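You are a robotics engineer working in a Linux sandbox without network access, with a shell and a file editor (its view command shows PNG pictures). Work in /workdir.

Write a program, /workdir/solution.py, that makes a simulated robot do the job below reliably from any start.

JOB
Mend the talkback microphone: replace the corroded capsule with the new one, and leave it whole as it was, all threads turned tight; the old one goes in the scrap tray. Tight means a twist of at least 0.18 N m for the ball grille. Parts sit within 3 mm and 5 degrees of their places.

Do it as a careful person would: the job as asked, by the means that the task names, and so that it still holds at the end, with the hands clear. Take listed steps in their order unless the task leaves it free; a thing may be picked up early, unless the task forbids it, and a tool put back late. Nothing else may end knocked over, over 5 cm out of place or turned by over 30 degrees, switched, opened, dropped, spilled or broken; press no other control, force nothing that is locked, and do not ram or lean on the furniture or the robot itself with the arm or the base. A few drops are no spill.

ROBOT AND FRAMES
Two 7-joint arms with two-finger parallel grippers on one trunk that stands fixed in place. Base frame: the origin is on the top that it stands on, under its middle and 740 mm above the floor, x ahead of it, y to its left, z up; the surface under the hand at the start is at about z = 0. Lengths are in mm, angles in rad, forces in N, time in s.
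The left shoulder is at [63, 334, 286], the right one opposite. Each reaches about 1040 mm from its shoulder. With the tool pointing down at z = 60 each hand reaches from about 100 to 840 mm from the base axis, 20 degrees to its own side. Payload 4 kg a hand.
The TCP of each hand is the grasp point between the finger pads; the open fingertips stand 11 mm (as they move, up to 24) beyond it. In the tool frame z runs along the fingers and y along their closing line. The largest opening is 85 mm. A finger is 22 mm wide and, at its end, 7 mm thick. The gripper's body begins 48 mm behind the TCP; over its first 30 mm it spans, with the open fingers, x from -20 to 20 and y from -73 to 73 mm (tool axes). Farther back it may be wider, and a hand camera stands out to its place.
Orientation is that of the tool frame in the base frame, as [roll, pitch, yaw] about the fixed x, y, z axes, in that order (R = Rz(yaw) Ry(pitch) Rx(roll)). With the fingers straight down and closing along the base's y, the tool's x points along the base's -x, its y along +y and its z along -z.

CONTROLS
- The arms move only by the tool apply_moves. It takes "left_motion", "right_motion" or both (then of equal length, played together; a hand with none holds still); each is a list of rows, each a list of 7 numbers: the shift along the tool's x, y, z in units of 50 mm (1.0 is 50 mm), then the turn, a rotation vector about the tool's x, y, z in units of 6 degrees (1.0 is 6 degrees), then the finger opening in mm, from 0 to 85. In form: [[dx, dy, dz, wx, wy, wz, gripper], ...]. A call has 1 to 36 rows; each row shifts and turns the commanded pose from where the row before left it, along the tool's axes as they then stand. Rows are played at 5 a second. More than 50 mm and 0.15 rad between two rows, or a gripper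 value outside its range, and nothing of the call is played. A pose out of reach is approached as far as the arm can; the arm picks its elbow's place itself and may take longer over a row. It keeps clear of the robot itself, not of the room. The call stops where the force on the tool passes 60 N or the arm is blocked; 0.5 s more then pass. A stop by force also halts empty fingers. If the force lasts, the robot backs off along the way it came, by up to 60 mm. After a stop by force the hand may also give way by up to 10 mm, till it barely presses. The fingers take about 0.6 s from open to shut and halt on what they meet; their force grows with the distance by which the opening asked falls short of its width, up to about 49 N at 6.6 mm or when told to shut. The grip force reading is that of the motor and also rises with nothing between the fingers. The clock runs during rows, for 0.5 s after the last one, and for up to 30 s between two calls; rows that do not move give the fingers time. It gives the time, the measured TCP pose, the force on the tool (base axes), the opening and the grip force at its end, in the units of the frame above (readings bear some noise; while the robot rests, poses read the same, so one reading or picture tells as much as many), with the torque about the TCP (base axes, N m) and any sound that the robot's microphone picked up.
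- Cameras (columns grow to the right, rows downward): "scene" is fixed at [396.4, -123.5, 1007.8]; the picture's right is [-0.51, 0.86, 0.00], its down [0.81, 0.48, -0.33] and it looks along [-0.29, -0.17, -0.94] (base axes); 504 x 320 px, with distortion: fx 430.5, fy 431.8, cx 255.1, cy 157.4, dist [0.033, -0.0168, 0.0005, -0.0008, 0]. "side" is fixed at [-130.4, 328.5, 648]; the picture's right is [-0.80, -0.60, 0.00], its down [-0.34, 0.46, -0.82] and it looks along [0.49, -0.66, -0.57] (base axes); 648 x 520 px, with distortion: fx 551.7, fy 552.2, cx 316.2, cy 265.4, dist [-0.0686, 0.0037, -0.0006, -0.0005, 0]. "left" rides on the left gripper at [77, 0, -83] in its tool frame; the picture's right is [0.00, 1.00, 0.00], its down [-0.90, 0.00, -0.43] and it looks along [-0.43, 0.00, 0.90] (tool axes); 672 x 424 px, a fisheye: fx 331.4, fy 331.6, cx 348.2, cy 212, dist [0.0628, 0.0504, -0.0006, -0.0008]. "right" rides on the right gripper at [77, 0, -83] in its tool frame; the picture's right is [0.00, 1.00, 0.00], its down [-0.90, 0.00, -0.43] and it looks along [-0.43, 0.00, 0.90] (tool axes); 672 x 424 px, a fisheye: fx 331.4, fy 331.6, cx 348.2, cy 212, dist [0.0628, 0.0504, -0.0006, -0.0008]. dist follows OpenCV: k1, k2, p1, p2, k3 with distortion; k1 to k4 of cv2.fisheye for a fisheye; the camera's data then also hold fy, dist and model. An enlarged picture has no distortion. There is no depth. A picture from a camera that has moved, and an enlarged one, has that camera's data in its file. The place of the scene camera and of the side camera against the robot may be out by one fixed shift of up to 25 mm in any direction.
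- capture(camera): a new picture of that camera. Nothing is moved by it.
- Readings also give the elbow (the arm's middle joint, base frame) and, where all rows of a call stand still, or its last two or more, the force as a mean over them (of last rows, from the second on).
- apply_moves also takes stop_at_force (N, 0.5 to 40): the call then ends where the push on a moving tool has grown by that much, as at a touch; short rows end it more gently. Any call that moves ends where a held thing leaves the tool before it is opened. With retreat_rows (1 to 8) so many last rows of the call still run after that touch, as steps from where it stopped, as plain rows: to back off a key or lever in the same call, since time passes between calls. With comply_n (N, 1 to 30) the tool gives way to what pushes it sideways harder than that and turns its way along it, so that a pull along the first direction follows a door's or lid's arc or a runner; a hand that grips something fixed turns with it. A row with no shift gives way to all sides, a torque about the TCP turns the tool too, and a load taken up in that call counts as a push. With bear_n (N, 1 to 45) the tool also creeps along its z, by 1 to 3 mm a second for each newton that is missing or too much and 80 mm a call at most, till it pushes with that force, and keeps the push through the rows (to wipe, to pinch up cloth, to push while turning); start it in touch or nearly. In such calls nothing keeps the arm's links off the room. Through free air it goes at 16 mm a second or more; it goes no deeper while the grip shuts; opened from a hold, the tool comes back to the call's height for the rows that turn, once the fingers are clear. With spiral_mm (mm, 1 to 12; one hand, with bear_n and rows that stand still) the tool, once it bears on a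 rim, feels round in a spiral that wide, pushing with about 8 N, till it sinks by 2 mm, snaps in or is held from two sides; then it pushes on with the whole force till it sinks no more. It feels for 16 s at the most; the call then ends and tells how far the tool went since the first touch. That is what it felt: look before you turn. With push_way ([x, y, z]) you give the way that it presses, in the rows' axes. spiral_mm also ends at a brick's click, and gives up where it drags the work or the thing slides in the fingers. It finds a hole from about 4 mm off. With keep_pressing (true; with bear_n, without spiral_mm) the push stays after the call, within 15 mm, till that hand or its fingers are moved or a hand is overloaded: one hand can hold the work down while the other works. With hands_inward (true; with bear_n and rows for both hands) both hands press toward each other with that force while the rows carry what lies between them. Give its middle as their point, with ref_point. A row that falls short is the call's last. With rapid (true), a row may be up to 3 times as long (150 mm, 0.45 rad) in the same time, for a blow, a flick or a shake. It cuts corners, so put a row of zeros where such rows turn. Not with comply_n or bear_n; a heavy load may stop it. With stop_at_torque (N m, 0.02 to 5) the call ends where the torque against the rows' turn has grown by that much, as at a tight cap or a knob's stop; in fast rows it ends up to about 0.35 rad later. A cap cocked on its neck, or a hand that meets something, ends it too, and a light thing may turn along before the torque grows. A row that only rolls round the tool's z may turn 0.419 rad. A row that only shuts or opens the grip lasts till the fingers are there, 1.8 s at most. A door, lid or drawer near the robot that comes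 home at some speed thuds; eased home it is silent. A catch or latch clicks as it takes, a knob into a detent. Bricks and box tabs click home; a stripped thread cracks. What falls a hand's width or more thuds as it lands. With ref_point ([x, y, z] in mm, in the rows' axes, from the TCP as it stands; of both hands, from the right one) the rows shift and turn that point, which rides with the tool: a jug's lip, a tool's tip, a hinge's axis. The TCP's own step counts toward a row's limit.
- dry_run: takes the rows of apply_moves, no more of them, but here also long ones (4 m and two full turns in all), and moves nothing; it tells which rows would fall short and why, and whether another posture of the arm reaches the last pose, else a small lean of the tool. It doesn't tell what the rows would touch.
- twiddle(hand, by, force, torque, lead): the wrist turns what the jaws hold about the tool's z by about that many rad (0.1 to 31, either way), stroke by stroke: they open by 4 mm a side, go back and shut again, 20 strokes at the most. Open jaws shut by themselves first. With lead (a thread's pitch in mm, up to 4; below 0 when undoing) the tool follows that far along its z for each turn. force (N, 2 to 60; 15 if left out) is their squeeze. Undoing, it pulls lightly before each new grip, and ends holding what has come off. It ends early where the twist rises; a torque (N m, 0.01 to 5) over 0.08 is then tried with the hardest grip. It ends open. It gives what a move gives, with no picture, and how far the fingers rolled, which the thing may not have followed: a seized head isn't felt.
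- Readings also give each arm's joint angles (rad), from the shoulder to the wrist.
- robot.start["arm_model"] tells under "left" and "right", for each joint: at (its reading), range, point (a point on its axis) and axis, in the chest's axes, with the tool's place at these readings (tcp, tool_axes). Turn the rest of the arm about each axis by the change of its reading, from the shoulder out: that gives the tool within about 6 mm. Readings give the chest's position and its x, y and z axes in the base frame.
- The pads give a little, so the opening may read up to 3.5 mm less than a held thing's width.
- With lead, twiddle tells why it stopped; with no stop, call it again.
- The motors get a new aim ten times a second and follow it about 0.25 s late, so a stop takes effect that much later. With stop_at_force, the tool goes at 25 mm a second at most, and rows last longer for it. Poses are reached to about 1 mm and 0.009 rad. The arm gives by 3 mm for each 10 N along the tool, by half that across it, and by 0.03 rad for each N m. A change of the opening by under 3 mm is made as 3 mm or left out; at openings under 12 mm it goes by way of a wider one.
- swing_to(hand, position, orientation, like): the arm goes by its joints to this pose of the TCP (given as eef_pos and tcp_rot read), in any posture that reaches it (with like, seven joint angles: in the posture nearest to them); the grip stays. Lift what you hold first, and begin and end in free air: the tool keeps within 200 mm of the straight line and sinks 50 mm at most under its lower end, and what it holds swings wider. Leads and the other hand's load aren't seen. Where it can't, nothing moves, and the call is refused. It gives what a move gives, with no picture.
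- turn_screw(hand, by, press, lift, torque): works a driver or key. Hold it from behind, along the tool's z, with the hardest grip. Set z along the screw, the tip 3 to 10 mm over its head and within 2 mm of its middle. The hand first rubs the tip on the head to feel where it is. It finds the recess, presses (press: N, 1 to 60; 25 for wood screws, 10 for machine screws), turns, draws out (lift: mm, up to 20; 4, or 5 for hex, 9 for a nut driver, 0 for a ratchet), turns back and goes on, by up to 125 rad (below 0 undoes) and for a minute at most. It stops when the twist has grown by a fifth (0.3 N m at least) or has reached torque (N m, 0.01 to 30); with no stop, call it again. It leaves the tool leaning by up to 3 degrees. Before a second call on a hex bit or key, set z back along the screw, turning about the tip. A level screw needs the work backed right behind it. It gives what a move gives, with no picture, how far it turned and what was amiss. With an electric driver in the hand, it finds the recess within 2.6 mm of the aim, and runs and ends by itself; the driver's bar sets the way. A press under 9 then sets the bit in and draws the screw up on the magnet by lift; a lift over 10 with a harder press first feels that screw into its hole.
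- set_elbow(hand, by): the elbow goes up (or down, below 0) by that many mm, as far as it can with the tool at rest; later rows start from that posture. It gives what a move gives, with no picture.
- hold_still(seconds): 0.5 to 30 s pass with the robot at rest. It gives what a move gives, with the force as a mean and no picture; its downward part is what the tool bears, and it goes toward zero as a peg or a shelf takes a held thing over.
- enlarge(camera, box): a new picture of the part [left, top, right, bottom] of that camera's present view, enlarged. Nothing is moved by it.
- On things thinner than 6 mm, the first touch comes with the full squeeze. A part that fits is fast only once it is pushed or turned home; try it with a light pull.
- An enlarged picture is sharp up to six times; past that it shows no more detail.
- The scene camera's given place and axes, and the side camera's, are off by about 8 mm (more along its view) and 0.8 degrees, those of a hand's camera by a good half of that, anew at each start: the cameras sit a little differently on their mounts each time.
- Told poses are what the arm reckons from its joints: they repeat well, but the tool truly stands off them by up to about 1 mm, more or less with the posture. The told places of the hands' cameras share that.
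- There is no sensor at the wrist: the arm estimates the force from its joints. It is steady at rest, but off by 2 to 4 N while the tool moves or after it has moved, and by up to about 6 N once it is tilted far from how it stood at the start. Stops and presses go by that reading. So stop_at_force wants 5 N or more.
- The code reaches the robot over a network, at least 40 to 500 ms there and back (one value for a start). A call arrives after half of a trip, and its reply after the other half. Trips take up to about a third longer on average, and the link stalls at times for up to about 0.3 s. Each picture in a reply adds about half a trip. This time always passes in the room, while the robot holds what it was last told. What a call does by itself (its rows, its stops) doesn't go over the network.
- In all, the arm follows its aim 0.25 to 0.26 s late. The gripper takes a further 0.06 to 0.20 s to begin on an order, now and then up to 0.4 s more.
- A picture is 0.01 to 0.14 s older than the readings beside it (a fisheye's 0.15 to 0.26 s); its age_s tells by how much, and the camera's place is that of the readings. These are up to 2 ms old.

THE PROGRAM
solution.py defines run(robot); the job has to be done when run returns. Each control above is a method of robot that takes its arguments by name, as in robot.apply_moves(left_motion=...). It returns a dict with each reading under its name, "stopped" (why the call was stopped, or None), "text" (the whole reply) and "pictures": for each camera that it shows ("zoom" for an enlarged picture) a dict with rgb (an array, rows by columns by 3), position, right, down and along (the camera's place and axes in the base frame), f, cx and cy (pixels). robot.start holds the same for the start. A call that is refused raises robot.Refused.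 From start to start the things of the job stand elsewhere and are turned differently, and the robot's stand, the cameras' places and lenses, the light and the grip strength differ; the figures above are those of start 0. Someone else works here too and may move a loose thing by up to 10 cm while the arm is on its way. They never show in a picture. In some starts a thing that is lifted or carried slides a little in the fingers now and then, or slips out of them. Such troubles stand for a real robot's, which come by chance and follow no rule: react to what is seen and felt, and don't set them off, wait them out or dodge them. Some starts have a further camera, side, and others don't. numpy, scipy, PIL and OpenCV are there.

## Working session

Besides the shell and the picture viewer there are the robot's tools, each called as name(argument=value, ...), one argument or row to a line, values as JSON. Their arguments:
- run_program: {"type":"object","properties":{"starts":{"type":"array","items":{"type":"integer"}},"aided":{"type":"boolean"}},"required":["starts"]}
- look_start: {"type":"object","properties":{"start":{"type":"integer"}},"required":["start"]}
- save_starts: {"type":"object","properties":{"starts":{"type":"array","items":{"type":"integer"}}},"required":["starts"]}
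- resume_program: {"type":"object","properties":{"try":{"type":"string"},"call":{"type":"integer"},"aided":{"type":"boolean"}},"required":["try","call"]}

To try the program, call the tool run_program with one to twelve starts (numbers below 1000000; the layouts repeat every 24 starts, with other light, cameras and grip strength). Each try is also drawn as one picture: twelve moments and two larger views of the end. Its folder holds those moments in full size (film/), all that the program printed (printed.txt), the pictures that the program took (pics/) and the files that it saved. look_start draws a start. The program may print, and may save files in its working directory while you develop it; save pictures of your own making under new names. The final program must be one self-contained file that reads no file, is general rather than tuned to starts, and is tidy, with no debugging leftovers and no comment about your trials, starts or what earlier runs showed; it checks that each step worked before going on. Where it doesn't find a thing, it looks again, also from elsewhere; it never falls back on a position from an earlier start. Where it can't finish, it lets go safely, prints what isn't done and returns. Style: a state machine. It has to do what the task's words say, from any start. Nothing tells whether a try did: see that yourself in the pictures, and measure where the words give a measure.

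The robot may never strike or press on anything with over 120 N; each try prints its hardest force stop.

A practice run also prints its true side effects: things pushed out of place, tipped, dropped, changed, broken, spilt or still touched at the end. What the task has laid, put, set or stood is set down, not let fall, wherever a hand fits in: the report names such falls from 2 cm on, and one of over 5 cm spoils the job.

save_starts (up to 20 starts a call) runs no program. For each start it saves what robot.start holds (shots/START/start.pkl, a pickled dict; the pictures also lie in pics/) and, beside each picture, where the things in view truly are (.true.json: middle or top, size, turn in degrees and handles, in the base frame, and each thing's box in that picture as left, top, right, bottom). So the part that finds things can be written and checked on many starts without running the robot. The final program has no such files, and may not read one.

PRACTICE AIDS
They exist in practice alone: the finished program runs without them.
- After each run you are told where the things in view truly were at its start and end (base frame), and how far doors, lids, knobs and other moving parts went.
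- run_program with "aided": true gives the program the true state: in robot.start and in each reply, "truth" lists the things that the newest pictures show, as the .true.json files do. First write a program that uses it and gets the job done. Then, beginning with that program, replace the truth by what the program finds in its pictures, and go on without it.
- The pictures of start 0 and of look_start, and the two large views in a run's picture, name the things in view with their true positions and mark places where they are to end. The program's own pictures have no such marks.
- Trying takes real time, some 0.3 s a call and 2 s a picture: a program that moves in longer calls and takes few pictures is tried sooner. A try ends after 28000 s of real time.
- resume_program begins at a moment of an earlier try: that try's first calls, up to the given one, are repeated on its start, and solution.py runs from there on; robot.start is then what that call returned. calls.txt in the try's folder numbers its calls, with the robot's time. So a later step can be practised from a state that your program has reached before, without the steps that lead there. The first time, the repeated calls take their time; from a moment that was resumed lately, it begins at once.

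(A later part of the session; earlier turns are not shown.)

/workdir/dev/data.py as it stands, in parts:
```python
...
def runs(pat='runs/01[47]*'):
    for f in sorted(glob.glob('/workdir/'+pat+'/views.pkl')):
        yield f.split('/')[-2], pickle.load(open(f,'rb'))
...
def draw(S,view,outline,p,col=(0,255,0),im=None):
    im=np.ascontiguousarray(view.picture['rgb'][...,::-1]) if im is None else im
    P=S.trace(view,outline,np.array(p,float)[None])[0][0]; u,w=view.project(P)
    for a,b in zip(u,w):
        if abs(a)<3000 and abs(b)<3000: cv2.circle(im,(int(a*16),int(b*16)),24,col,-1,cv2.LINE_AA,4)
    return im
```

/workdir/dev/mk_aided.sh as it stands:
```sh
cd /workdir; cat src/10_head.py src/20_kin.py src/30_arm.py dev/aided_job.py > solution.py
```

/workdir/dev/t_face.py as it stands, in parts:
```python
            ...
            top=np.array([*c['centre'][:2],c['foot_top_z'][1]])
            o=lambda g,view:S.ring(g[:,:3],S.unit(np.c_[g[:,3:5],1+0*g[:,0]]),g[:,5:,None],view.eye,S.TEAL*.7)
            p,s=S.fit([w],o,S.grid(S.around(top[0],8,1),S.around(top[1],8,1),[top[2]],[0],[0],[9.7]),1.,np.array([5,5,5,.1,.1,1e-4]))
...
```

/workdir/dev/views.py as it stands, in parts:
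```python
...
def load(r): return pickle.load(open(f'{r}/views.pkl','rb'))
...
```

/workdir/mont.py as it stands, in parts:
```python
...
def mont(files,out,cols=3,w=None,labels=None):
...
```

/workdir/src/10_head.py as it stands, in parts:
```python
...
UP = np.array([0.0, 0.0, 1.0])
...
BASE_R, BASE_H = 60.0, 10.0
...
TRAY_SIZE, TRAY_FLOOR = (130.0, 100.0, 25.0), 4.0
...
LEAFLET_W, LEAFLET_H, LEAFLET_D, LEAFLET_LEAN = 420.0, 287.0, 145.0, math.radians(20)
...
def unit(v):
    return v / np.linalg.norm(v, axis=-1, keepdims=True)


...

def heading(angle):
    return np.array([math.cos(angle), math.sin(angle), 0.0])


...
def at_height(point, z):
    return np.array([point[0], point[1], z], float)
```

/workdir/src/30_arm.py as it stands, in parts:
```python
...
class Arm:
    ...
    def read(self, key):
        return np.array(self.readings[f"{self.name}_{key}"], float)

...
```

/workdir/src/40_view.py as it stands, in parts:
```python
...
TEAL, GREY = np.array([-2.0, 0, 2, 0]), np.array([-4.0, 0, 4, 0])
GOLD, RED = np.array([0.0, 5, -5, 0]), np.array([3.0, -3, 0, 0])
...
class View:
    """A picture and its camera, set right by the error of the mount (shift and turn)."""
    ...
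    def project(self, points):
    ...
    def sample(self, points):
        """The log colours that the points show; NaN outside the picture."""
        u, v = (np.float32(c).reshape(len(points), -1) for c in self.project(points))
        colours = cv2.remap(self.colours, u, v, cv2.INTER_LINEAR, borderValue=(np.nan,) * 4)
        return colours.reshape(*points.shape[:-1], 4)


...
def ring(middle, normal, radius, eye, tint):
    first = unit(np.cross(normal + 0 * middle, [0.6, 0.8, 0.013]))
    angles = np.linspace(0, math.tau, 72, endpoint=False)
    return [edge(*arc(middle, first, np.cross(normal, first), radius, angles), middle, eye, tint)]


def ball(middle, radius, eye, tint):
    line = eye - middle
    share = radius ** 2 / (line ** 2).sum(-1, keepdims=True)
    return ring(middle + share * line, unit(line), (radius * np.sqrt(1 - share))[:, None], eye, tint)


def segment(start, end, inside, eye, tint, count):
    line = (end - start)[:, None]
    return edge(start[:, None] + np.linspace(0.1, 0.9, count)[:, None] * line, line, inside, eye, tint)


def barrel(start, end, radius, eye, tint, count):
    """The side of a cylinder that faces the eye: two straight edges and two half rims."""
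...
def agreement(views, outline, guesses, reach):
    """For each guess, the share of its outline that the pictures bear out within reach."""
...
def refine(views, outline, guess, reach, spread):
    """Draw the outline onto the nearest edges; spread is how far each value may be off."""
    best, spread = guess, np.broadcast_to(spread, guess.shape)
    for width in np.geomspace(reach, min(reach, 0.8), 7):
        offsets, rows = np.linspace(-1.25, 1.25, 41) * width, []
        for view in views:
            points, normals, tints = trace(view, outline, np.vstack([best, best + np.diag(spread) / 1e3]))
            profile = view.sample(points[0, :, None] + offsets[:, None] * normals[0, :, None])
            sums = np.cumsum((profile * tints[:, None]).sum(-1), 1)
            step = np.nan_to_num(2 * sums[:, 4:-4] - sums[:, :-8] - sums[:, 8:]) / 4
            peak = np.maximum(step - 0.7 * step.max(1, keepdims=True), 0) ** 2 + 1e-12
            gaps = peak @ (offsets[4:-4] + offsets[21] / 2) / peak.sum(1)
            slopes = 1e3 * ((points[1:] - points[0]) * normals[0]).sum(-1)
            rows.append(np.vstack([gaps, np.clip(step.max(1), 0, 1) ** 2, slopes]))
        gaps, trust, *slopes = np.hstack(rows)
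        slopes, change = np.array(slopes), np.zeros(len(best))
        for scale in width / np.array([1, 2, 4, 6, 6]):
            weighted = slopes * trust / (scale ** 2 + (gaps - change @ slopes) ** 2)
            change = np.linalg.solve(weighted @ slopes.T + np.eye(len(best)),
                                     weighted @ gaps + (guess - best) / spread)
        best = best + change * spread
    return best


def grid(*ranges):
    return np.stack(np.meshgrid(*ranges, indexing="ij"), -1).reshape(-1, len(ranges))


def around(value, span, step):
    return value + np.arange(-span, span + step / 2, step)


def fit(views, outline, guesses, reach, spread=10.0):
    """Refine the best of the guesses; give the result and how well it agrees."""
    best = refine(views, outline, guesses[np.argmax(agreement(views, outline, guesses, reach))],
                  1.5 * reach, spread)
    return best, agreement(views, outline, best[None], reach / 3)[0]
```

View /workdir/v/a.png

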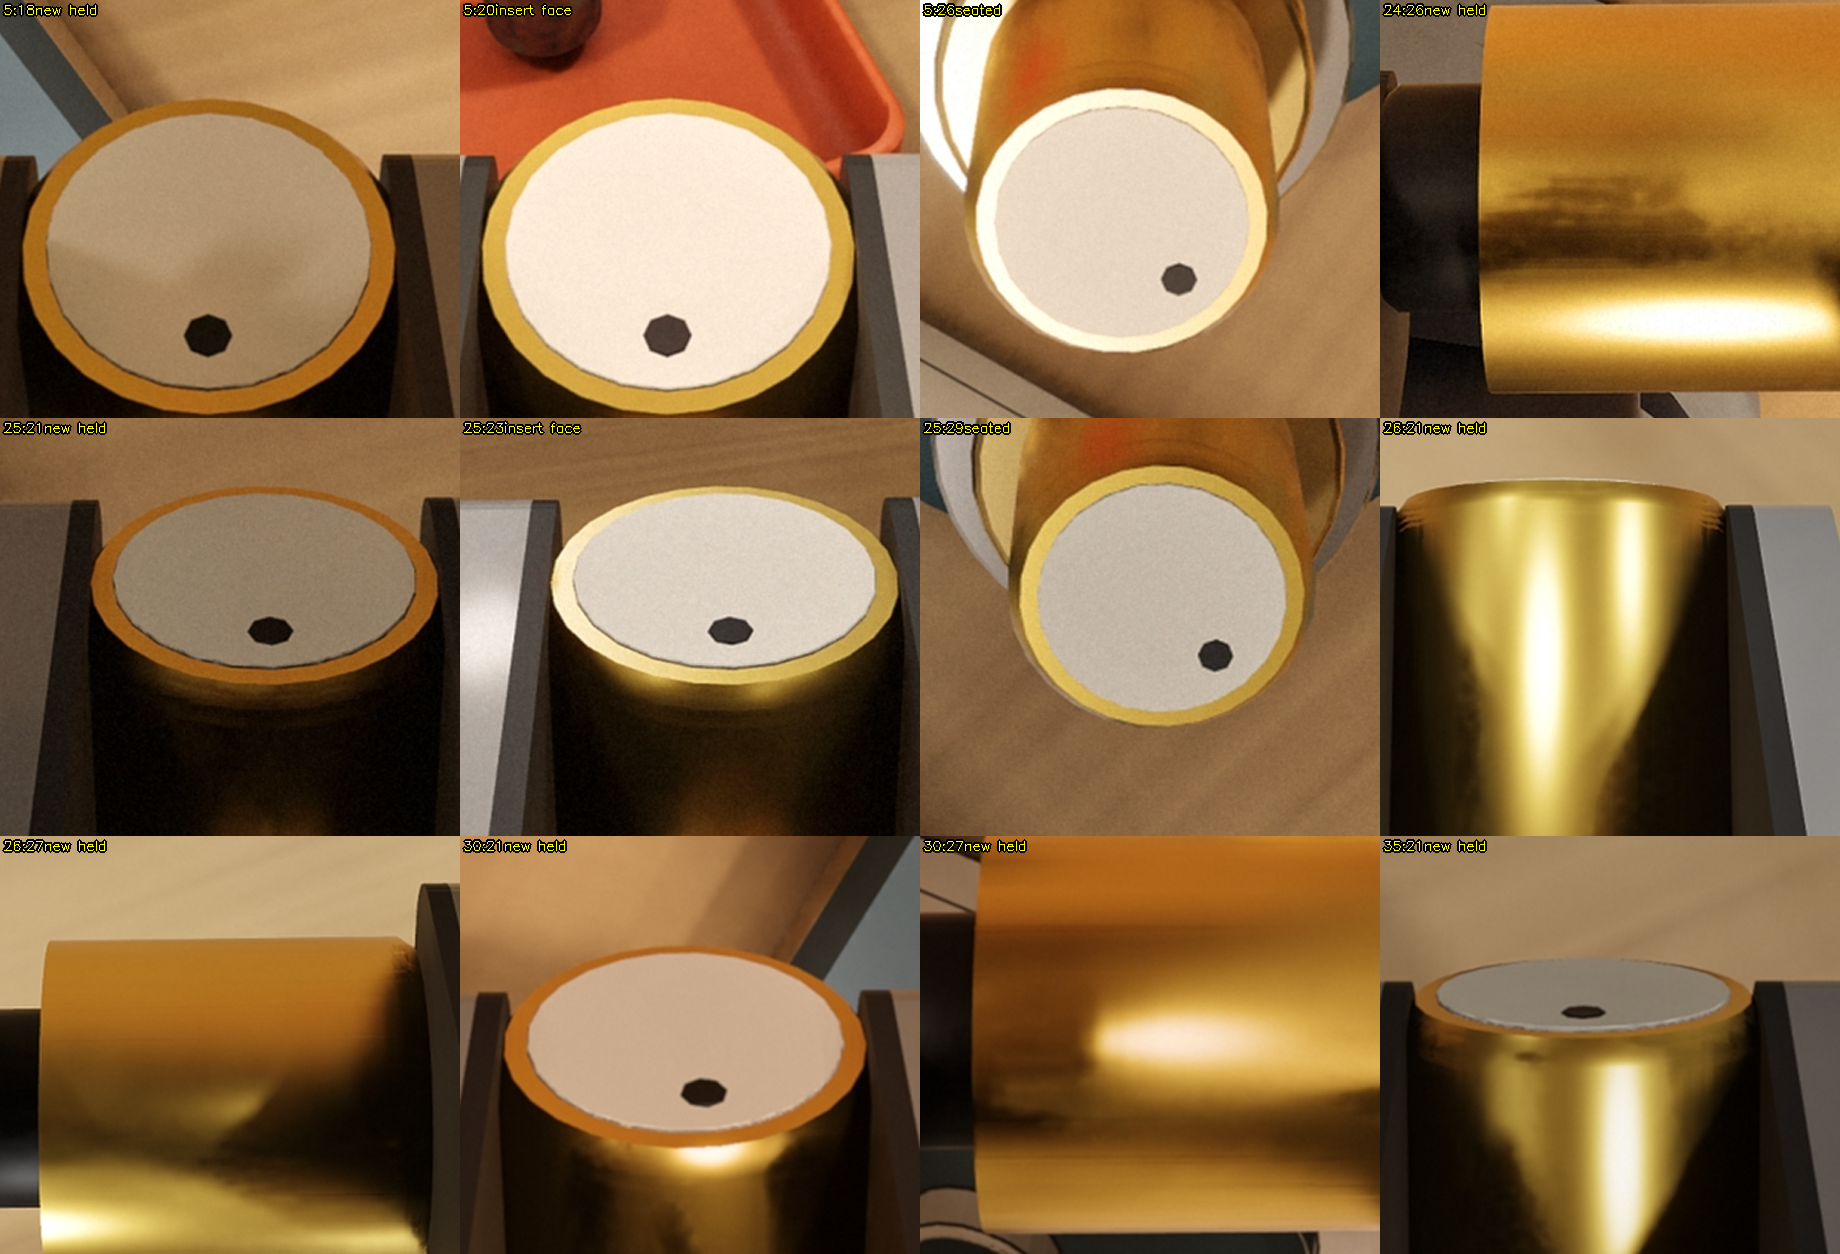

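```bash
cd /workdir && sed -i 's/S.TEAL\*.7/-S.GOLD/; s/9\.7/9.5/g' dev/t_face.py && python3 dev/t_face.py | grep -v socket
cat > dev/t_cap.py <<'E'
import sys,time; sys.path.insert(0,'/workdir/dev'); from data import *
S=lib(10,20,40); Z=np.zeros(6); R=S.Rotation; mounts=pickle.load(open('/workdir/dev/mounts.pkl','rb')); ims=[]
def cap(g,view):
    mid=g[:,:3]; ax=np.c_[np.cos(g[:,3]),np.sin(g[:,3]),0*g[:,3]]
    face,sh,tip=mid-16.2*ax,mid+9.5*ax,mid+16.2*ax
    return S.barrel(face,sh,11.5,view.eye,S.GOLD,10)+S.barrel(sh,tip,6.9,view.eye,S.DARK,4)[:2]+S.barrel(sh,tip,6.4,view.eye,S.DARK,8)[3:]
for n,V in runs():
    hand,mount=mounts[n]
    for i,v in enumerate(V):
        if v['tag'] in('new','new near','new between'):
            w=S.View(v['pic'],mount if v['hand']==hand else Z); c=np.array(v['all']['new capsule']['centre'])
            if c[2]<0: continue
            t=time.time(); G=S.grid(S.around(c[0]+1,16,2),S.around(c[1]-1,16,2),[11.5],np.radians(np.arange(0,360,10)))
            p,s=S.fit([w],cap,G,2.,np.array([5,5,.01,.3])); a=S.agreement([w],cap,G,2.); f=np.cos(G[:,3]-p[3])<.5
            print(n[4:],v['tag'],v['hand']==hand,p[:3]-c,round(np.degrees(p[3])),s.round(2),a.max().round(2),a[f].max().round(2),round(time.time()-t,1)); ims.append(draw(S,w,cap,p)[130:-130,130:-130])
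mont(ims[::2],'v/a.png',8,230)
E
python3 dev/t_cap.py
```

```text
start5 insert face False [ 2.11  3.92 -0.05] [-0.07  0.37] 1.0 R at true z 9.496 [ 2.12  3.95 -0.  ]
start5 insert near False [2.15 3.91 0.94] [-0.04  0.32] 1.0 R at true z 9.594 [1.99 3.29 0.  ]
start5 inserted False [2.28 3.98 0.74] [-0.03  0.31] 1.0 R at true z 9.575 [2.16 3.5  0.  ]
start5 released False [ 4.95 10.81  7.94] [-1.2   4.39] 0.94 R at true z 10.216 [3.1  3.39 0.  ]
start5 seat False [-6.67 -4.77 22.52] [-0.96 -0.13] 0.96 R at true z 10.518 [-6.71 -5.24  0.  ]
start5 seated False [-6.62 -4.53 22.79] [-1.14 -0.04] 0.97 R at true z 10.479 [-6.51 -4.63  0.  ]
start25 insert face False [-0.58  4.39  3.57] [ 2.67 -1.09] 0.87 R at true z 10.056 [-2.08 -0.67  0.  ]
start25 insert near False [-0.2   4.62  3.98] [ 2.12 -0.19] 0.77 R at true z 10.117 [-1.84 -0.94  0.  ]
start25 inserted False [-0.06  5.42  3.67] [ 2.53 -0.27] 0.8 R at true z 10.083 [-1.59  0.22  0.  ]
start25 released False [-3.99 -3.27  0.35] [0.79 0.78] 1.0 R at true z 9.545 [-4.2  -3.98  0.  ]
start25 seat False [-3.95 -1.15  4.34] [ 6.09 -6.54] 0.85 R at true z 9.822 [-2.49  0.27  0.  ]
start25 seated False [-3.15 -0.23  1.9 ] [ 5.59 -3.41] 0.7 R at true z 9.621 [-2.55  0.39  0.  ]
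start5 new False [ 3.02  0.69 -0.5 ] 248 0.82 0.9 0.68 0.3
start5 new near False [-2.38 -1.17 -0.5 ] 246 0.55 0.61 0.6 0.3
start24 new True [ 0.52  1.63 -0.5 ] 347 0.92 0.98 0.76 0.3
start24 new near True [ 0.6   1.21 -0.5 ] 347 0.61 0.82 0.75 0.3
start24 new between True [16.64 -1.95 -0.5 ] 347 0.21 0.19 0.19 0.3
start24 new True [ 0.3   1.34 -0.5 ] 88 0.94 0.93 0.71 0.4
start24 new near True [ 0.21  1.08 -0.5 ] 88 0.99 0.98 0.71 0.3
start24 new between True [ 0.24  1.3  -0.5 ] 89 0.94 0.95 0.86 0.3
start24 new True [ 0.45  0.91 -0.5 ] 90 0.92 0.93 0.72 0.3
start24 new near True [ 0.1   0.74 -0.5 ] 90 0.94 0.95 0.68 0.3
start24 new between True [ 0.52  0.6  -0.5 ] 90 0.98 0.96 0.77 0.5
start25 new False [-2.48  0.12 -0.5 ] 74 0.87 0.84 0.74 0.4
start25 new near False [-4.4  -6.37 -0.5 ] 254 0.48 0.67 0.66 0.5
start25 new between False [-2.8   0.03 -0.5 ] 74 0.38 0.74 0.64 0.3
start26 new False [ 1.91 -4.79 -0.5 ] 134 0.9 0.93 0.72 0.3
start26 new near False [ 3.12 -1.37 -0.5 ] 132 0.72 0.95 0.65 0.3
start26 new between False [ 3.92 -2.74 -0.5 ] 133 0.73 0.91 0.66 0.3
start26 new False [ 3.65 -2.52 -0.5 ] 150 0.87 0.92 0.78 0.3
start26 new near False [ 0.82  2.55 -0.5 ] 152 0.53 0.93 0.68 0.3
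start26 new between False [ 2.96  5.08 -0.5 ] 151 0.49 0.82 0.75 0.3
start28 new False [-1.24 -2.   -0.5 ] 226 0.74 0.91 0.68 0.3
start28 new near False [ 3.07 -0.44 -0.5 ] 227 0.95 0.96 0.67 0.3
start28 new between False [ 3.31 -0.89 -0.5 ] 228 0.88 0.93 0.79 0.3
start30 new False [ 2.81  5.89 -0.5 ] 28 0.79 0.85 0.69 0.3
start30 new near True [ 0.5  -0.02 -0.5 ] 29 0.6 0.78 0.65 0.3
start30 new between True [ 0.81 -0.38 -0.5 ] 29 0.53 0.58 0.52 0.3
start30 new True [ 0.93 -0.06 -0.5 ] 301 0.84 0.86 0.71 0.3
start30 new near True [ 0.4   0.45 -0.5 ] 300 0.92 0.92 0.67 0.3
start30 new between True [-3.68  5.92 -0.5 ] 122 0.79 0.92 0.92 0.4
start34 new True [-0.7   0.23 -0.5 ] 186 0.93 0.97 0.71 0.4
start34 new near True [-0.57  0.16 -0.5 ] 186 0.68 0.84 0.7 0.3
start34 new between True [-0.55 -0.33 -0.5 ] 186 0.64 0.77 0.77 0.3
start34 new True [-0.56  1.26 -0.5 ] 90 0.94 0.9 0.72 0.3
start34 new near True [-0.32  0.78 -0.5 ] 90 0.93 0.95 0.68 0.3
start34 new between True [ 0.05  0.67 -0.5 ] 89 0.9 0.92 0.66 0.4
start35 new False [-1.52  0.55 -0.5 ] 245 0.89 0.9 0.7 0.4
start35 new near True [ 0.74  0.54 -0.5 ] 246 0.96 0.91 0.75 0.5
start35 new between True [ 0.58  0.48 -0.5 ] 247 0.67 0.87 0.7 0.4
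```

View /workdir/v/a.png

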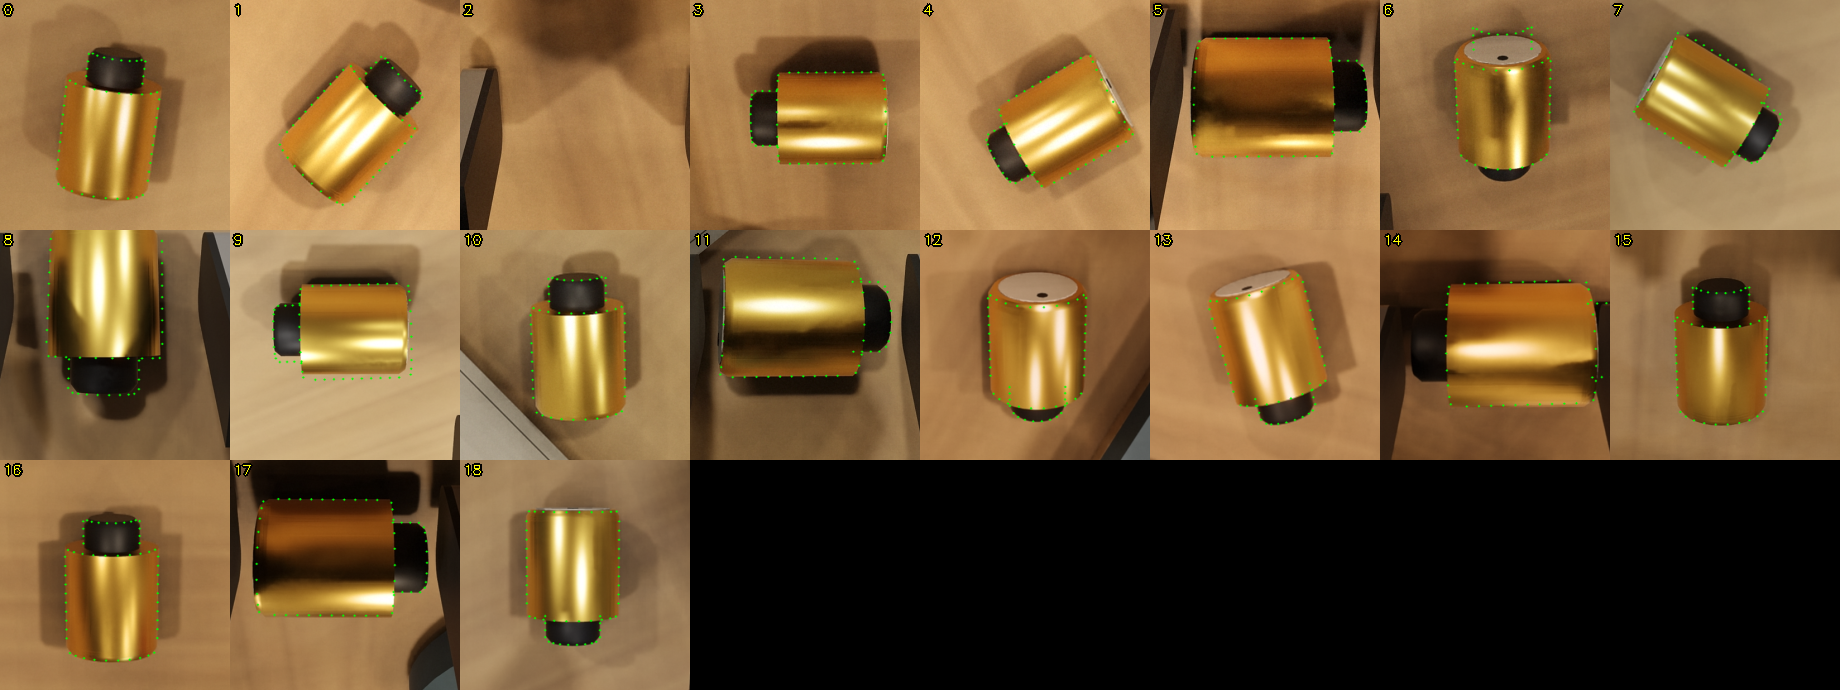

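```bash
cd /workdir && sed -i 's/np.geomspace(reach, min(reach, 0.8), 7)/np.geomspace(reach, min(reach \/ 2, 0.8), 7)/' src/40_view.py && sed -i 's/S.grid(S.around(top\[0\],8,1),S.around(top\[1\],8,1),\[top\[2\]\],\[0\],\[0\],\[9.5\]),1.,/S.grid(S.around(top[0],7,.5),S.around(top[1],7,.5),S.around(top[2],5,.5),[0],[0],[9.5]),.35,/; s/q=S.refine.*/q=p/' dev/t_face.py && time python3 dev/t_face.py | cut -d'R' -f1
```

```text
start5 insert face False [ 2.11  3.92 -0.03] [-0.07  0.32] 1.0 
start5 insert socket False [2.81 5.62 2.94] 1.0
start5 insert near False [2.15 3.92 0.97] [-0.07  0.26] 1.0 
start5 inserted False [2.28 3.99 0.76] [-0.03  0.26] 1.0 
start5 released False [ 4.98 10.62  7.77] [-0.71  3.89] 0.77 
start5 seat False [-6.84 -4.87 22.95] [-0.39  0.02] 0.92 
start5 seated False [-6.82 -4.63 23.27] [-0.49  0.07] 0.92 
start24 insert socket True [0.37 1.85 0.82] 1.0
start25 insert face False [-0.77  3.92  3.18] [ 3.16 -0.93] 0.74 
start25 insert socket False [-3.45  1.04  1.59] 1.0
start25 insert near False [-3.25 -2.64 -1.14] [1.08 0.94] 0.84 
start25 inserted False [-0.8   3.73  2.87] [-0.63  0.04] 0.74 
start25 released False [-3.98 -3.18  0.42] [0.61 0.62] 1.0 
start25 seat False [-1.4   2.21 -3.78] [-0.04 -0.01] 1.0 
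start25 seated False [-1.39  2.13 -4.09] [ 0.06 -0.01] 1.0 
start26 insert socket False [ 0.4  -7.7  -1.04] 1.0
start34 insert socket True [ 0.37 -0.41  1.15] 1.0
real	0m9.506s
user	0m7.257s
sys	0m0.505s
```

```bash
cd /workdir && cat > dev/t_face.py <<'E'
import sys; sys.path.insert(0,'/workdir/dev'); from data import *
S=lib(10,20,40); Z=np.zeros(6); R=S.Rotation; mounts=pickle.load(open('/workdir/dev/mounts.pkl','rb')); ims=[]
def o(g,view):
    n=S.unit(np.c_[g[:,3:5],1+0*g[:,0]])
    return S.ring(g[:,:3],n,9.5,view.eye,-S.GOLD)+S.ring(g[:,:3]-g[:,6:]*n,n,g[:,5:6,None],view.eye,-S.DARK)
for n,V in runs():
    hand,mount=mounts[n]
    for i,v in enumerate(V):
        if n.split('start')[1] not in('5','25'): continue
        w=S.View(v['pic'],mount if v['hand']==hand else Z); c=v['all']['new capsule']
        if v['tag'] in('insert face','insert near','inserted','released','seat','seated') and c['tilt']<5:
            top=np.array([*c['centre'][:2],c['foot_top_z'][1]])
            p,s=S.fit([w],o,S.grid(S.around(top[0],7,.5),S.around(top[1],7,.5),S.around(top[2],5,.5),[0],[0],[10.7],[.2]),.35,np.array([5,5,5,.1,.1,.2,.2]))
            print(n[4:],v['tag'],p[:3]-top,np.degrees(p[3:5]),p[5:],s.round(2)); u,vv=map(int,w.project(p[:3])); ims.append(draw(S,w,o,p)[max(0,vv-130):vv+130,u-130:u+130])
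mont(ims,'v/a.png',6,310)
E
python3 dev/t_face.py
```

```text
start5 insert face [2.12 3.97 0.05] [-0.13  0.19] [10.84  0.27] 0.94
start5 insert near [2.16 3.97 1.04] [-0.09  0.14] [10.86  0.26] 0.95
start5 inserted [2.29 4.03 0.82] [-0.12  0.18] [10.86  0.26] 0.97
start5 released [ 2.28  2.24 -0.87] [-0.14  0.33] [10.85  0.23] 0.76
start5 seat [ 1.84 -0.12  1.72] [-0.26  0.39] [10.84  0.2 ] 0.4
start5 seated [2.   0.1  2.09] [-0.37  0.44] [10.82  0.2 ] 0.43
start25 insert face [-3.08 -1.52 -0.45] [ 0.9 -0. ] [10.82  0.26] 0.82
start25 insert near [-2.9  -1.77 -0.49] [0.96 0.58] [10.83  0.25] 0.86
start25 inserted [-2.72 -0.91 -0.66] [1.01 0.85] [10.84  0.25] 0.84
start25 released [-3.91 -2.95  0.54] [0.58 0.54] [10.76  0.24] 0.77
start25 seat [-1.43  2.17 -3.69] [ 0.07 -0.01] [10.82  0.27] 0.85
start25 seated [-1.41  2.11 -4.01] [0.08 0.04] [10.82  0.27] 0.84
```

View /workdir/v/a.png

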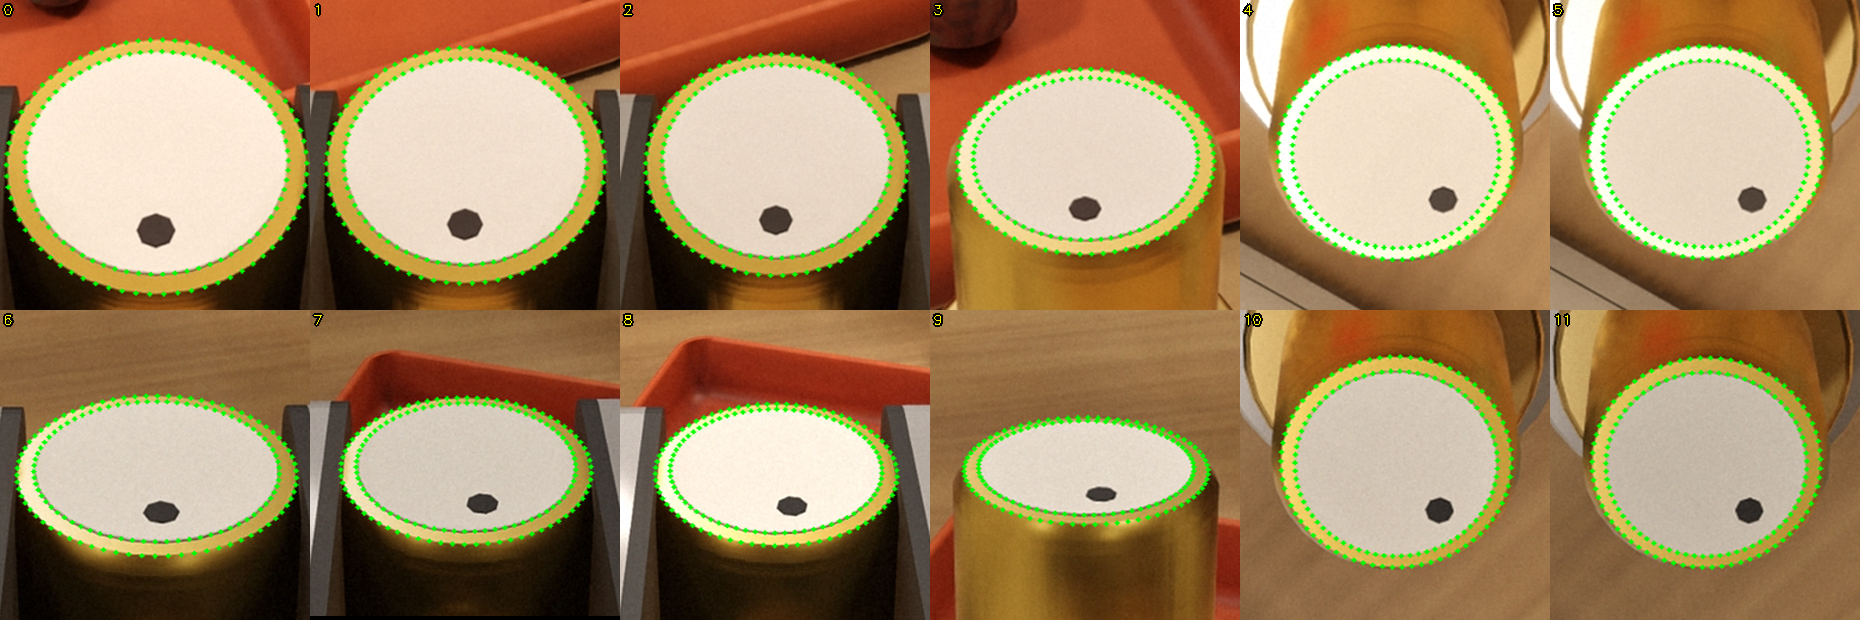

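```bash
cd /workdir && python3 - <<'E'
s=open('src/40_view.py').read()
a=s.index('def fit(')
s=s[:a]+'''def peaks(views, outline, guesses, reach, count):
    """The best guesses that differ from each other, the best first."""
    scores, found = agreement(views, outline, guesses, reach), []
    for _ in range(count):
        found.append(guesses[np.argmax(scores)])
        scores[np.linalg.norm(guesses[:, :2] - found[-1][:2], axis=1) < 5 * reach] = -1
    return found


def fit(views, outline, guesses, reach, spread, count=1):
    """Refine the best guesses; give the best result and how well the pictures bear it out."""
    results = np.array([refine(views, outline, guess, 1.5 * reach, spread)
                        for guess in peaks(views, outline, guesses, reach, count)])
    scores = agreement(views, outline, results, reach / 2)
    return results[np.argmax(scores)], scores.max()
'''
open('src/40_view.py','w').write(s)
s=open('src/10_head.py').read()
s=s.replace('''def heading(angle):
    return np.array([math.cos(angle), math.sin(angle), 0.0])''','''def heading(angle):
    return np.stack([np.cos(angle), np.sin(angle), np.zeros_like(angle)], -1)''').replace('''    return np.array([point[0], point[1], z], float)''','''    point = np.asarray(point, float)
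    return np.stack(np.broadcast_arrays(point[..., 0], point[..., 1], z), -1)''')
open('src/10_head.py','w').write(s)
E
cat > src/45_shapes.py <<'E'


# ---------------------------------------------------------------- the outlines of the things
# Each takes many guesses, one to a row, and the view in which they are to be drawn.

def base_outline(guess, view):
    """x, y of the microphone."""
    return ring(at_height(guess, BASE_H), UP, BASE_R, view.eye, TEAL)


def tray_outline(guess, view):
    """x, y, yaw."""
    middle, parts = at_height(guess, 0), []
    for quarter in range(4):
        out = heading(guess[:, 2] + quarter * math.pi / 2)
        wall = middle + out * TRAY_SIZE[quarter % 2] / 2
        hidden = ((view.eye - wall) * out).sum(1, keepdims=True) < 0
        top, half = hidden * TRAY_SIZE[2] * UP, np.cross(UP, out) * TRAY_SIZE[1 - quarter % 2] / 2
        parts.append(segment(wall + top - half, wall + top + half, middle + top, view.eye, RED, 8))
    return parts


def leaflet_outline(guess, view):
    """x, y of the middle of its lower edge, and the way in which it leans."""
    foot, back = at_height(guess, 0), heading(guess[:, 2])
    half = np.cross(UP, back) * LEAFLET_W / 2
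    rise = (UP + back * math.tan(LEAFLET_LEAN)) * LEAFLET_H / 3
    lines = ((foot - half, foot + half, 24), (foot - half, foot - half + rise, 6),
             (foot + half, foot + half + rise, 6))
    return [segment(start, end, foot + rise, view.eye, GREY, count) for start, end, count in lines]


def blob_outline(radius, tint):
    """x, y of anything roundish that rests on the bench."""
    return lambda guess, view: ball(at_height(guess, radius), radius, view.eye, tint)
E
cat > dev/t_survey.py <<'E'
import sys,time; sys.path.insert(0,'/workdir/dev'); from data import *
S=lib(10,20,40,45); S.BASE_H=11; Z=np.zeros(6); ims=[]; ar=np.arange
for n,V in runs():
    T=V[2]['all']; vs=[S.View(v['pic'],Z) for v in V[:2]]; tr=lambda k:np.array(T[k]['centre'][:2]); t=time.time()
    area=lambda step:(ar(80,480,step),ar(-650,650,step))
    r=[S.fit([w],S.base_outline,S.grid(*area(8)),6.,10,3) for w in vs]; print(n[4:],'mic',[(p-tr('talkback microphone'),s.round(2).item()) for p,s in r],end=' ')
    m=max(r,key=lambda x:x[1])[0]; w=min(vs,key=lambda w:abs(w.eye[1]-m[1])); im=draw(S,w,S.base_outline,m)
    r=[S.fit([w],S.tray_outline,S.grid(*area(12),np.radians(ar(0,180,15))),9.,np.array([10,10,.3])) for w in vs]; print('tray',[(np.r_[p[:2]-tr('scrap tray'),(np.degrees(p[2])-T['scrap tray']['yaw']+90)%180-90].round(),s.round(2).item()) for p,s in r])
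    draw(S,w,S.tray_outline,max(r,key=lambda x:x[1])[0],im=im)
    r=[S.fit([w],S.leaflet_outline,S.grid(*area(12),np.radians(ar(-30,31,4))),9.,np.array([10,20,.1])) for w in vs]; print('     leaflet',[(np.r_[p[:2]-tr('microphone leaflet'),np.degrees(p[2])-T['microphone leaflet']['yaw']-90].round(),s.round(2).item()) for p,s in r],end=' ')
    draw(S,w,S.leaflet_outline,max(r,key=lambda x:x[1])[0],im=im)
    o=S.blob_outline(12,S.GOLD)
    for x in vs:
        P=np.array(S.peaks([x],o,S.grid(*area(4)),7.,6)); d=np.linalg.norm(P-tr('new capsule'),axis=1); print('cap',d.argmin(),d.min().round(),S.agreement([x],o,P,7.)[:3],end=' ')
        if x is w:
            for p in P: draw(S,w,o,p,(255,0,0),im)
    print(round(time.time()-t,1))
    G=S.grid(*area(3)); C=w.sample(S.at_height(G,7).reshape(134,-1,3)); ch=np.dstack([C[...,0]-C[...,1],C[...,1]-C[...,2],C[...,1]])
    ref=np.nanmedian(ch[10:80].reshape(-1,3),0); d=ch-ref
    M=np.uint8(np.clip(np.nan_to_num(np.dstack([abs(d[...,1])/.22,abs(d[...,0])/.15,abs(d[...,2])/1.2]))>1,0,1)*255)
    ims.append(np.vstack([im[:330],cv2.resize(M,(672,207))]))
mont(ims[1:7],'v/a.png',3,640)
E
python3 -W ignore dev/t_survey.py | sed 's/array//g'
```

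```text
start5 mic [(([-1.37, -3.13]), 0.74), (([-1.12, -2.63]), 0.87)] tray [(([-4., -4., -0.]), 1.0), (([-1., -4.,  3.]), 0.87)]
     leaflet [(([-73.,  -4.,  -0.]), 0.75), (([-74.,  -7.,  -0.]), 0.74)] cap 0 2.0 [1.   0.98 0.98] cap 3 124.0 [1.   0.99 0.85] 3.5
start13 mic [(([-2.3 ,  6.03]), 0.66), (([-1.11, -5.43]), 0.83)] tray [(([-8.,  7., -1.]), 0.87), (([-2., -7.,  1.]), 0.67)]
     leaflet [(([-77.,   5.,  -0.]), 0.96), (([-73., -18.,   0.]), 0.73)] cap 1 8.0 [1. 1. 1.] cap 2 166.0 [0.99 0.99 0.89] 3.9
start24 mic [(([1.63, 6.2 ]), 0.86), (([-3.47,  0.75]), 0.76)] tray [(([ 7.,  6., 11.]), 0.38), (([-8., -1.,  0.]), 0.87)]
     leaflet [(([-70.,  26.,   1.]), 0.67), (([-73.,  -1.,  -1.]), 0.89)] cap 0 13.0 [0.99 0.96 0.95] cap 1 208.0 [0.92 0.88 0.86] 3.3
start25 mic [(([-2.67,  0.8 ]), 0.77), (([ -4.68, -11.95]), 0.94)] tray [(([-3.,  4.,  1.]), 0.91), (([ -4., -13.,   0.]), 0.91)]
     leaflet [(([-76.,   0.,   1.]), 1.0), (([-76., -37.,   0.]), 0.71)] cap 5 11.0 [1.   1.   0.99] cap 2 46.0 [1.   1.   0.91] 3.6
start26 mic [(([-4.81, -5.29]), 0.67), (([-9.14, -4.88]), 0.91)] tray [(([-9., -1.,  0.]), 0.71), (([-12.,  -0.,  -0.]), 0.95)]
     leaflet [(([-74., -11.,   1.]), 0.74), (([-81., -45.,  -1.]), 0.66)] cap 0 17.0 [1.   0.98 0.97] cap 2 128.0 [1.   0.98 0.92] 3.5
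start28 mic [(([-2.91, -2.6 ]), 0.71), (([-1.72, -2.21]), 0.91)] tray [(([-5.,  3.,  0.]), 0.87), (([-3., -4., -0.]), 0.87)]
     leaflet [(([-77.,   0.,   1.]), 1.0), (([-74., -24.,   1.]), 0.72)] cap 0 7.0 [1. 1. 1.] cap 0 5.0 [1. 1. 1.] 3.3
start30 mic [(([7.17, 0.21]), 0.77), (([-3.04, -0.23]), 0.87)] tray [(([ 3.,  4., -0.]), 0.89), (([-1., -3., -0.]), 0.98)]
     leaflet [(([-67.,  -7.,  -0.]), 0.96), (([-73., -30.,   0.]), 0.73)] cap 2 11.0 [0.95 0.95 0.93] cap 0 12.0 [0.85 0.79 0.78] 3.0
start34 mic [(([ 4.55, -1.13]), 0.83), (([ 0.17, -4.85]), 0.93)] tray [(([-2., -4., -1.]), 0.98), (([-3., -6., -0.]), 0.91)]
     leaflet [(([-69.,  -0.,  -0.]), 0.96), (([-73., -16.,   0.]), 0.72)] cap 4 18.0 [0.99 0.98 0.98] cap 0 13.0 [1.   0.99 0.98] 3.0
start35 mic [(([ 0.4 , -0.93]), 0.76), (([-1.88, -8.12]), 0.92)] tray [(([-4.,  2., -0.]), 0.94), (([-5., -1., -2.]), 0.76)]
     leaflet [(([-73.,  -1.,   0.]), 1.0), (([-75., -35.,   0.]), 0.72)] cap 2 5.0 [1.   1.   0.98] cap 1 1.0 [1.   1.   0.99] 2.9
```

View /workdir/v/a.png

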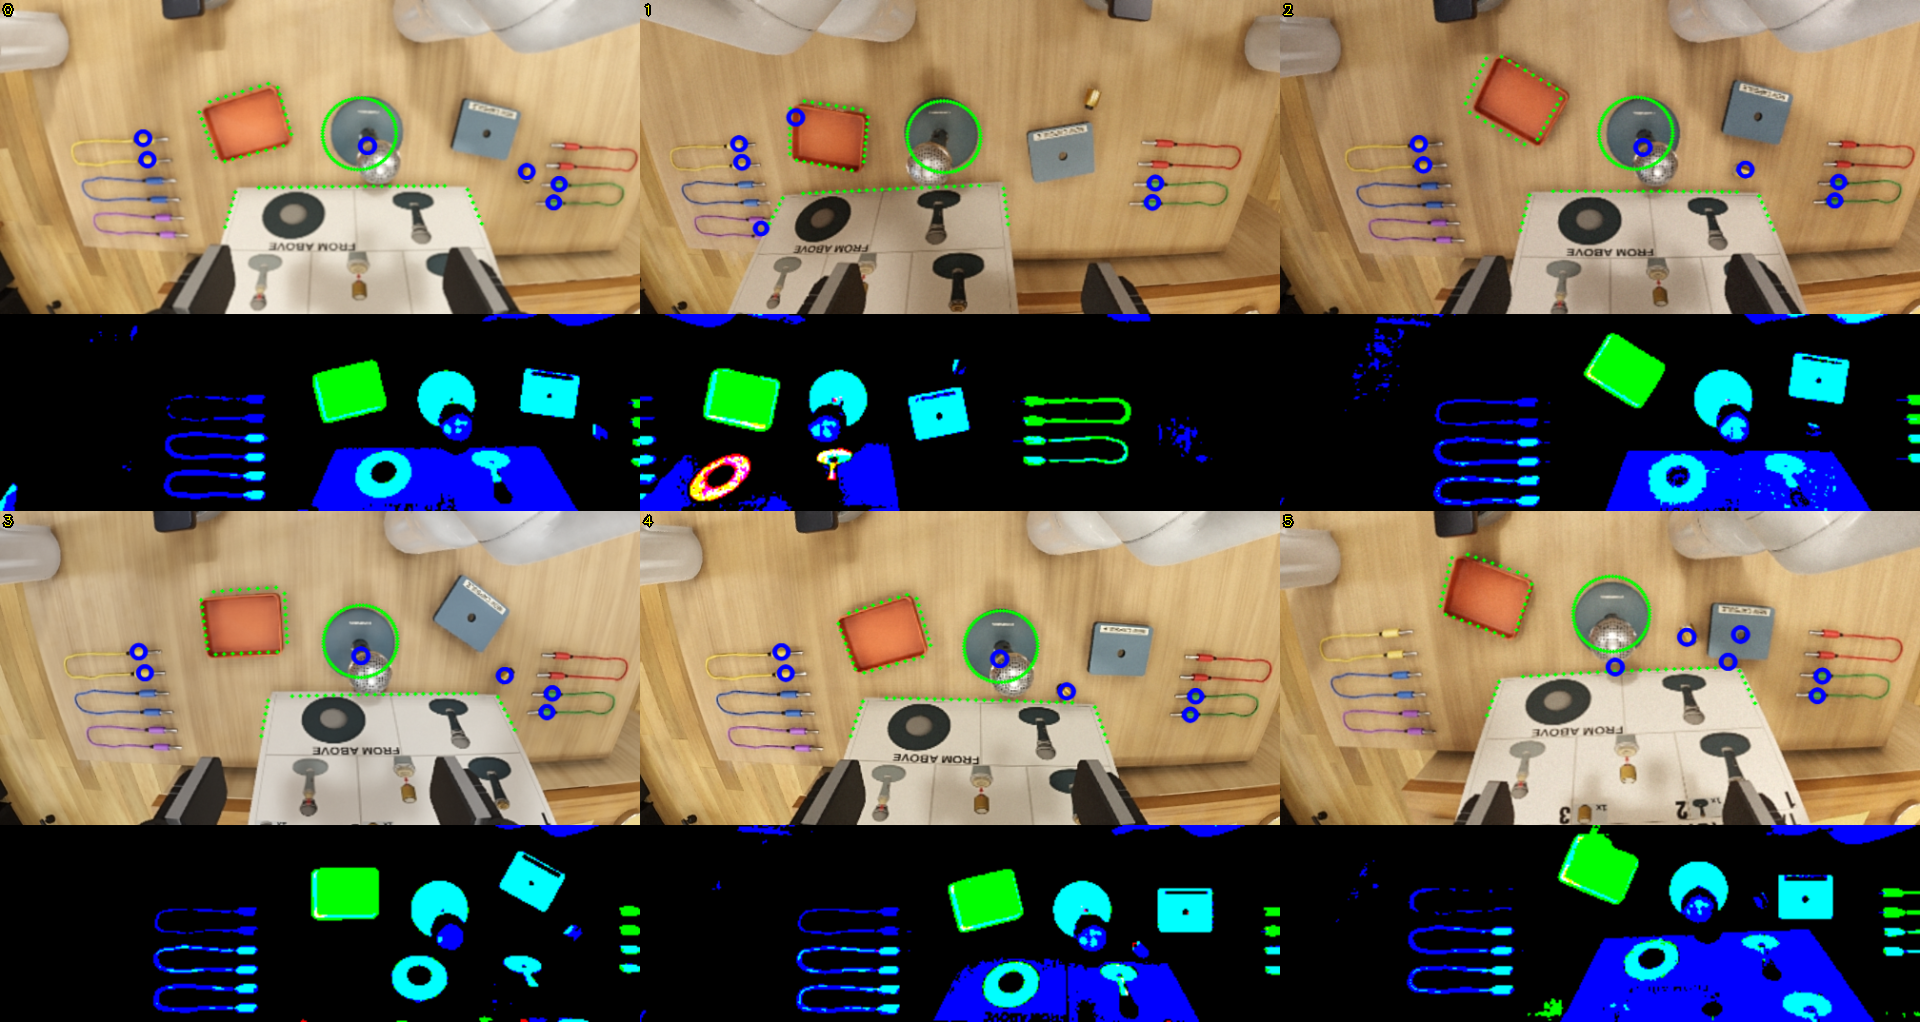

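```bash
cd /workdir && cat > dev/t_cand.py <<'E'
import sys,time; sys.path.insert(0,'/workdir/dev'); from data import *
S=lib(10,20,40,45); Z=np.zeros(6); ar=np.arange
def cap(g,view):
    mid=g[:,:3]; ax=np.c_[np.cos(g[:,3]),np.sin(g[:,3]),0*g[:,3]]
    face,sh,tip=mid-16.2*ax,mid+9.5*ax,mid+16.2*ax
    return S.barrel(face,sh,11.5,view.eye,S.GOLD,10)+S.barrel(sh,tip,6.9,view.eye,S.DARK,4)[:2]+S.barrel(sh,tip,6.4,view.eye,S.DARK,8)[3:]
for n,V in runs():
    for v in V:
        if v['tag'] not in('survey','cal wide','new wide'): continue
        c=np.array(V[2]['all']['new capsule']['centre'] if v['tag']=='survey' else v['all']['new capsule']['centre']); w=S.View(v['pic'],Z); out=[]
        if c[2]<0 or abs(w.eye[1]-c[1])>450: continue
        for tint in (S.GOLD,S.GOLD*.3+S.MESH*.4):
            o=S.blob_outline(13,tint); P=np.array(S.peaks([w],o,S.grid(ar(40,440,4),ar(-650,650,4)),7.,25)); d=np.linalg.norm(P-c[:2],axis=1)
            sc=np.array([S.agreement([w],cap,S.grid(S.around(p[0],9,3),S.around(p[1],9,3),[11.5],np.radians(ar(0,360,20))),2.5).max() for p in P]); k=d.argmin()
            out.append(f"rank {k:2d} d {d[k]:3.0f} -> rank {(sc>sc[k]).sum():2d} {sc[k]:.2f} / {np.delete(sc,k).max():.2f}")
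        print(n[9:],v['tag'],' | '.join(out))
E
python3 -W ignore dev/t_cand.py; ls runs/016_start5/pics runs/015_start5/pics | tr '\n' ' '
```

```text
5 survey rank  0 d   2 -> rank  0 0.83 / 0.50 | rank  1 d   4 -> rank  0 0.83 / 0.46
5 cal wide rank 23 d 187 -> rank 24 0.22 / 0.55 | rank 14 d 211 -> rank 14 0.25 / 0.47
5 new wide rank  2 d  13 -> rank  0 0.89 / 0.47 | rank  1 d  16 -> rank  0 0.76 / 0.42
13 survey rank  1 d   3 -> rank  0 0.63 / 0.50 | rank  1 d   8 -> rank  0 0.63 / 0.47
13 cal wide rank 19 d 186 -> rank 19 0.32 / 0.50 | rank 22 d 178 -> rank 20 0.22 / 0.45
24 survey rank  2 d  13 -> rank  0 0.74 / 0.55 | rank  1 d  10 -> rank  0 0.78 / 0.55
24 survey rank  7 d   7 -> rank  0 0.73 / 0.53 | rank  2 d   2 -> rank  0 0.79 / 0.48
24 cal wide rank  0 d  13 -> rank  0 0.72 / 0.45 | rank  1 d  10 -> rank  0 0.76 / 0.42
24 new wide rank 11 d  12 -> rank  0 0.74 / 0.69 | rank  7 d  12 -> rank  0 0.74 / 0.72
24 new wide rank  4 d  11 -> rank  0 0.78 / 0.53 | rank  8 d  11 -> rank  0 0.79 / 0.45
24 new wide rank  4 d  13 -> rank  0 0.73 / 0.47 | rank  9 d  13 -> rank  0 0.73 / 0.45
25 survey rank  5 d  11 -> rank  0 0.61 / 0.52 | rank  3 d   7 -> rank  0 0.59 / 0.49
25 cal wide rank 22 d 125 -> rank 21 0.29 / 0.49 | rank 20 d 127 -> rank 12 0.29 / 0.47
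25 new wide rank  2 d   2 -> rank  0 0.84 / 0.45 | rank  1 d   2 -> rank  0 0.84 / 0.44
26 survey rank  0 d  21 -> rank  0 0.87 / 0.52 | rank  1 d  14 -> rank  0 0.87 / 0.48
26 cal wide rank 20 d 146 -> rank 19 0.31 / 0.55 | rank  9 d 130 -> rank 14 0.29 / 0.52
26 new wide rank  2 d  12 -> rank  0 0.84 / 0.48 | rank  1 d   8 -> rank  0 0.88 / 0.48
26 new wide rank  1 d   9 -> rank  0 0.82 / 0.53 | rank  0 d   5 -> rank  0 0.75 / 0.44
28 survey rank  2 d   7 -> rank  0 0.80 / 0.55 | rank  1 d   4 -> rank  0 0.79 / 0.43
28 cal wide rank 23 d 104 -> rank 19 0.35 / 0.54 | rank 16 d  10 -> rank  3 0.44 / 0.48
28 new wide rank  0 d   5 -> rank  0 0.85 / 0.46 | rank  1 d   9 -> rank  0 0.67 / 0.41
30 survey rank  2 d  11 -> rank  0 0.67 / 0.52 | rank  9 d  11 -> rank  0 0.67 / 0.46
30 cal wide rank  0 d  10 -> rank  0 0.73 / 0.50 | rank  2 d   6 -> rank  0 0.71 / 0.47
30 new wide rank  1 d   6 -> rank  0 0.76 / 0.61 | rank  2 d   6 -> rank  0 0.76 / 0.60
30 new wide rank  0 d  12 -> rank  0 0.58 / 0.57 | rank 12 d  12 -> rank  0 0.58 / 0.54
34 survey rank  4 d   9 -> rank  0 0.87 / 0.51 | rank  4 d  11 -> rank  0 0.60 / 0.43
34 cal wide rank  1 d   4 -> rank  0 0.88 / 0.51 | rank  0 d   4 -> rank  0 0.88 / 0.47
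34 new wide rank  1 d   9 -> rank  0 0.96 / 0.52 | rank  2 d   5 -> rank  0 0.91 / 0.52
34 new wide rank  0 d   4 -> rank  0 0.91 / 0.56 | rank  0 d   4 -> rank  0 0.91 / 0.50
35 survey rank  2 d   5 -> rank  0 0.83 / 0.52 | rank  1 d   3 -> rank  0 0.83 / 0.54
35 cal wide rank 18 d   8 -> rank  0 0.56 / 0.49 | rank  2 d  11 -> rank  0 0.56 / 0.43
35 new wide rank  1 d   5 -> rank  0 0.92 / 0.50 | rank  1 d   9 -> rank  0 0.92 / 0.50
runs/015_start5/pics: 035_right.json 035_right.png 054_right.json 054_right.png 062_right.json 062_right.png  runs/016_start5/pics: 036_right.json 036_right.png 
```

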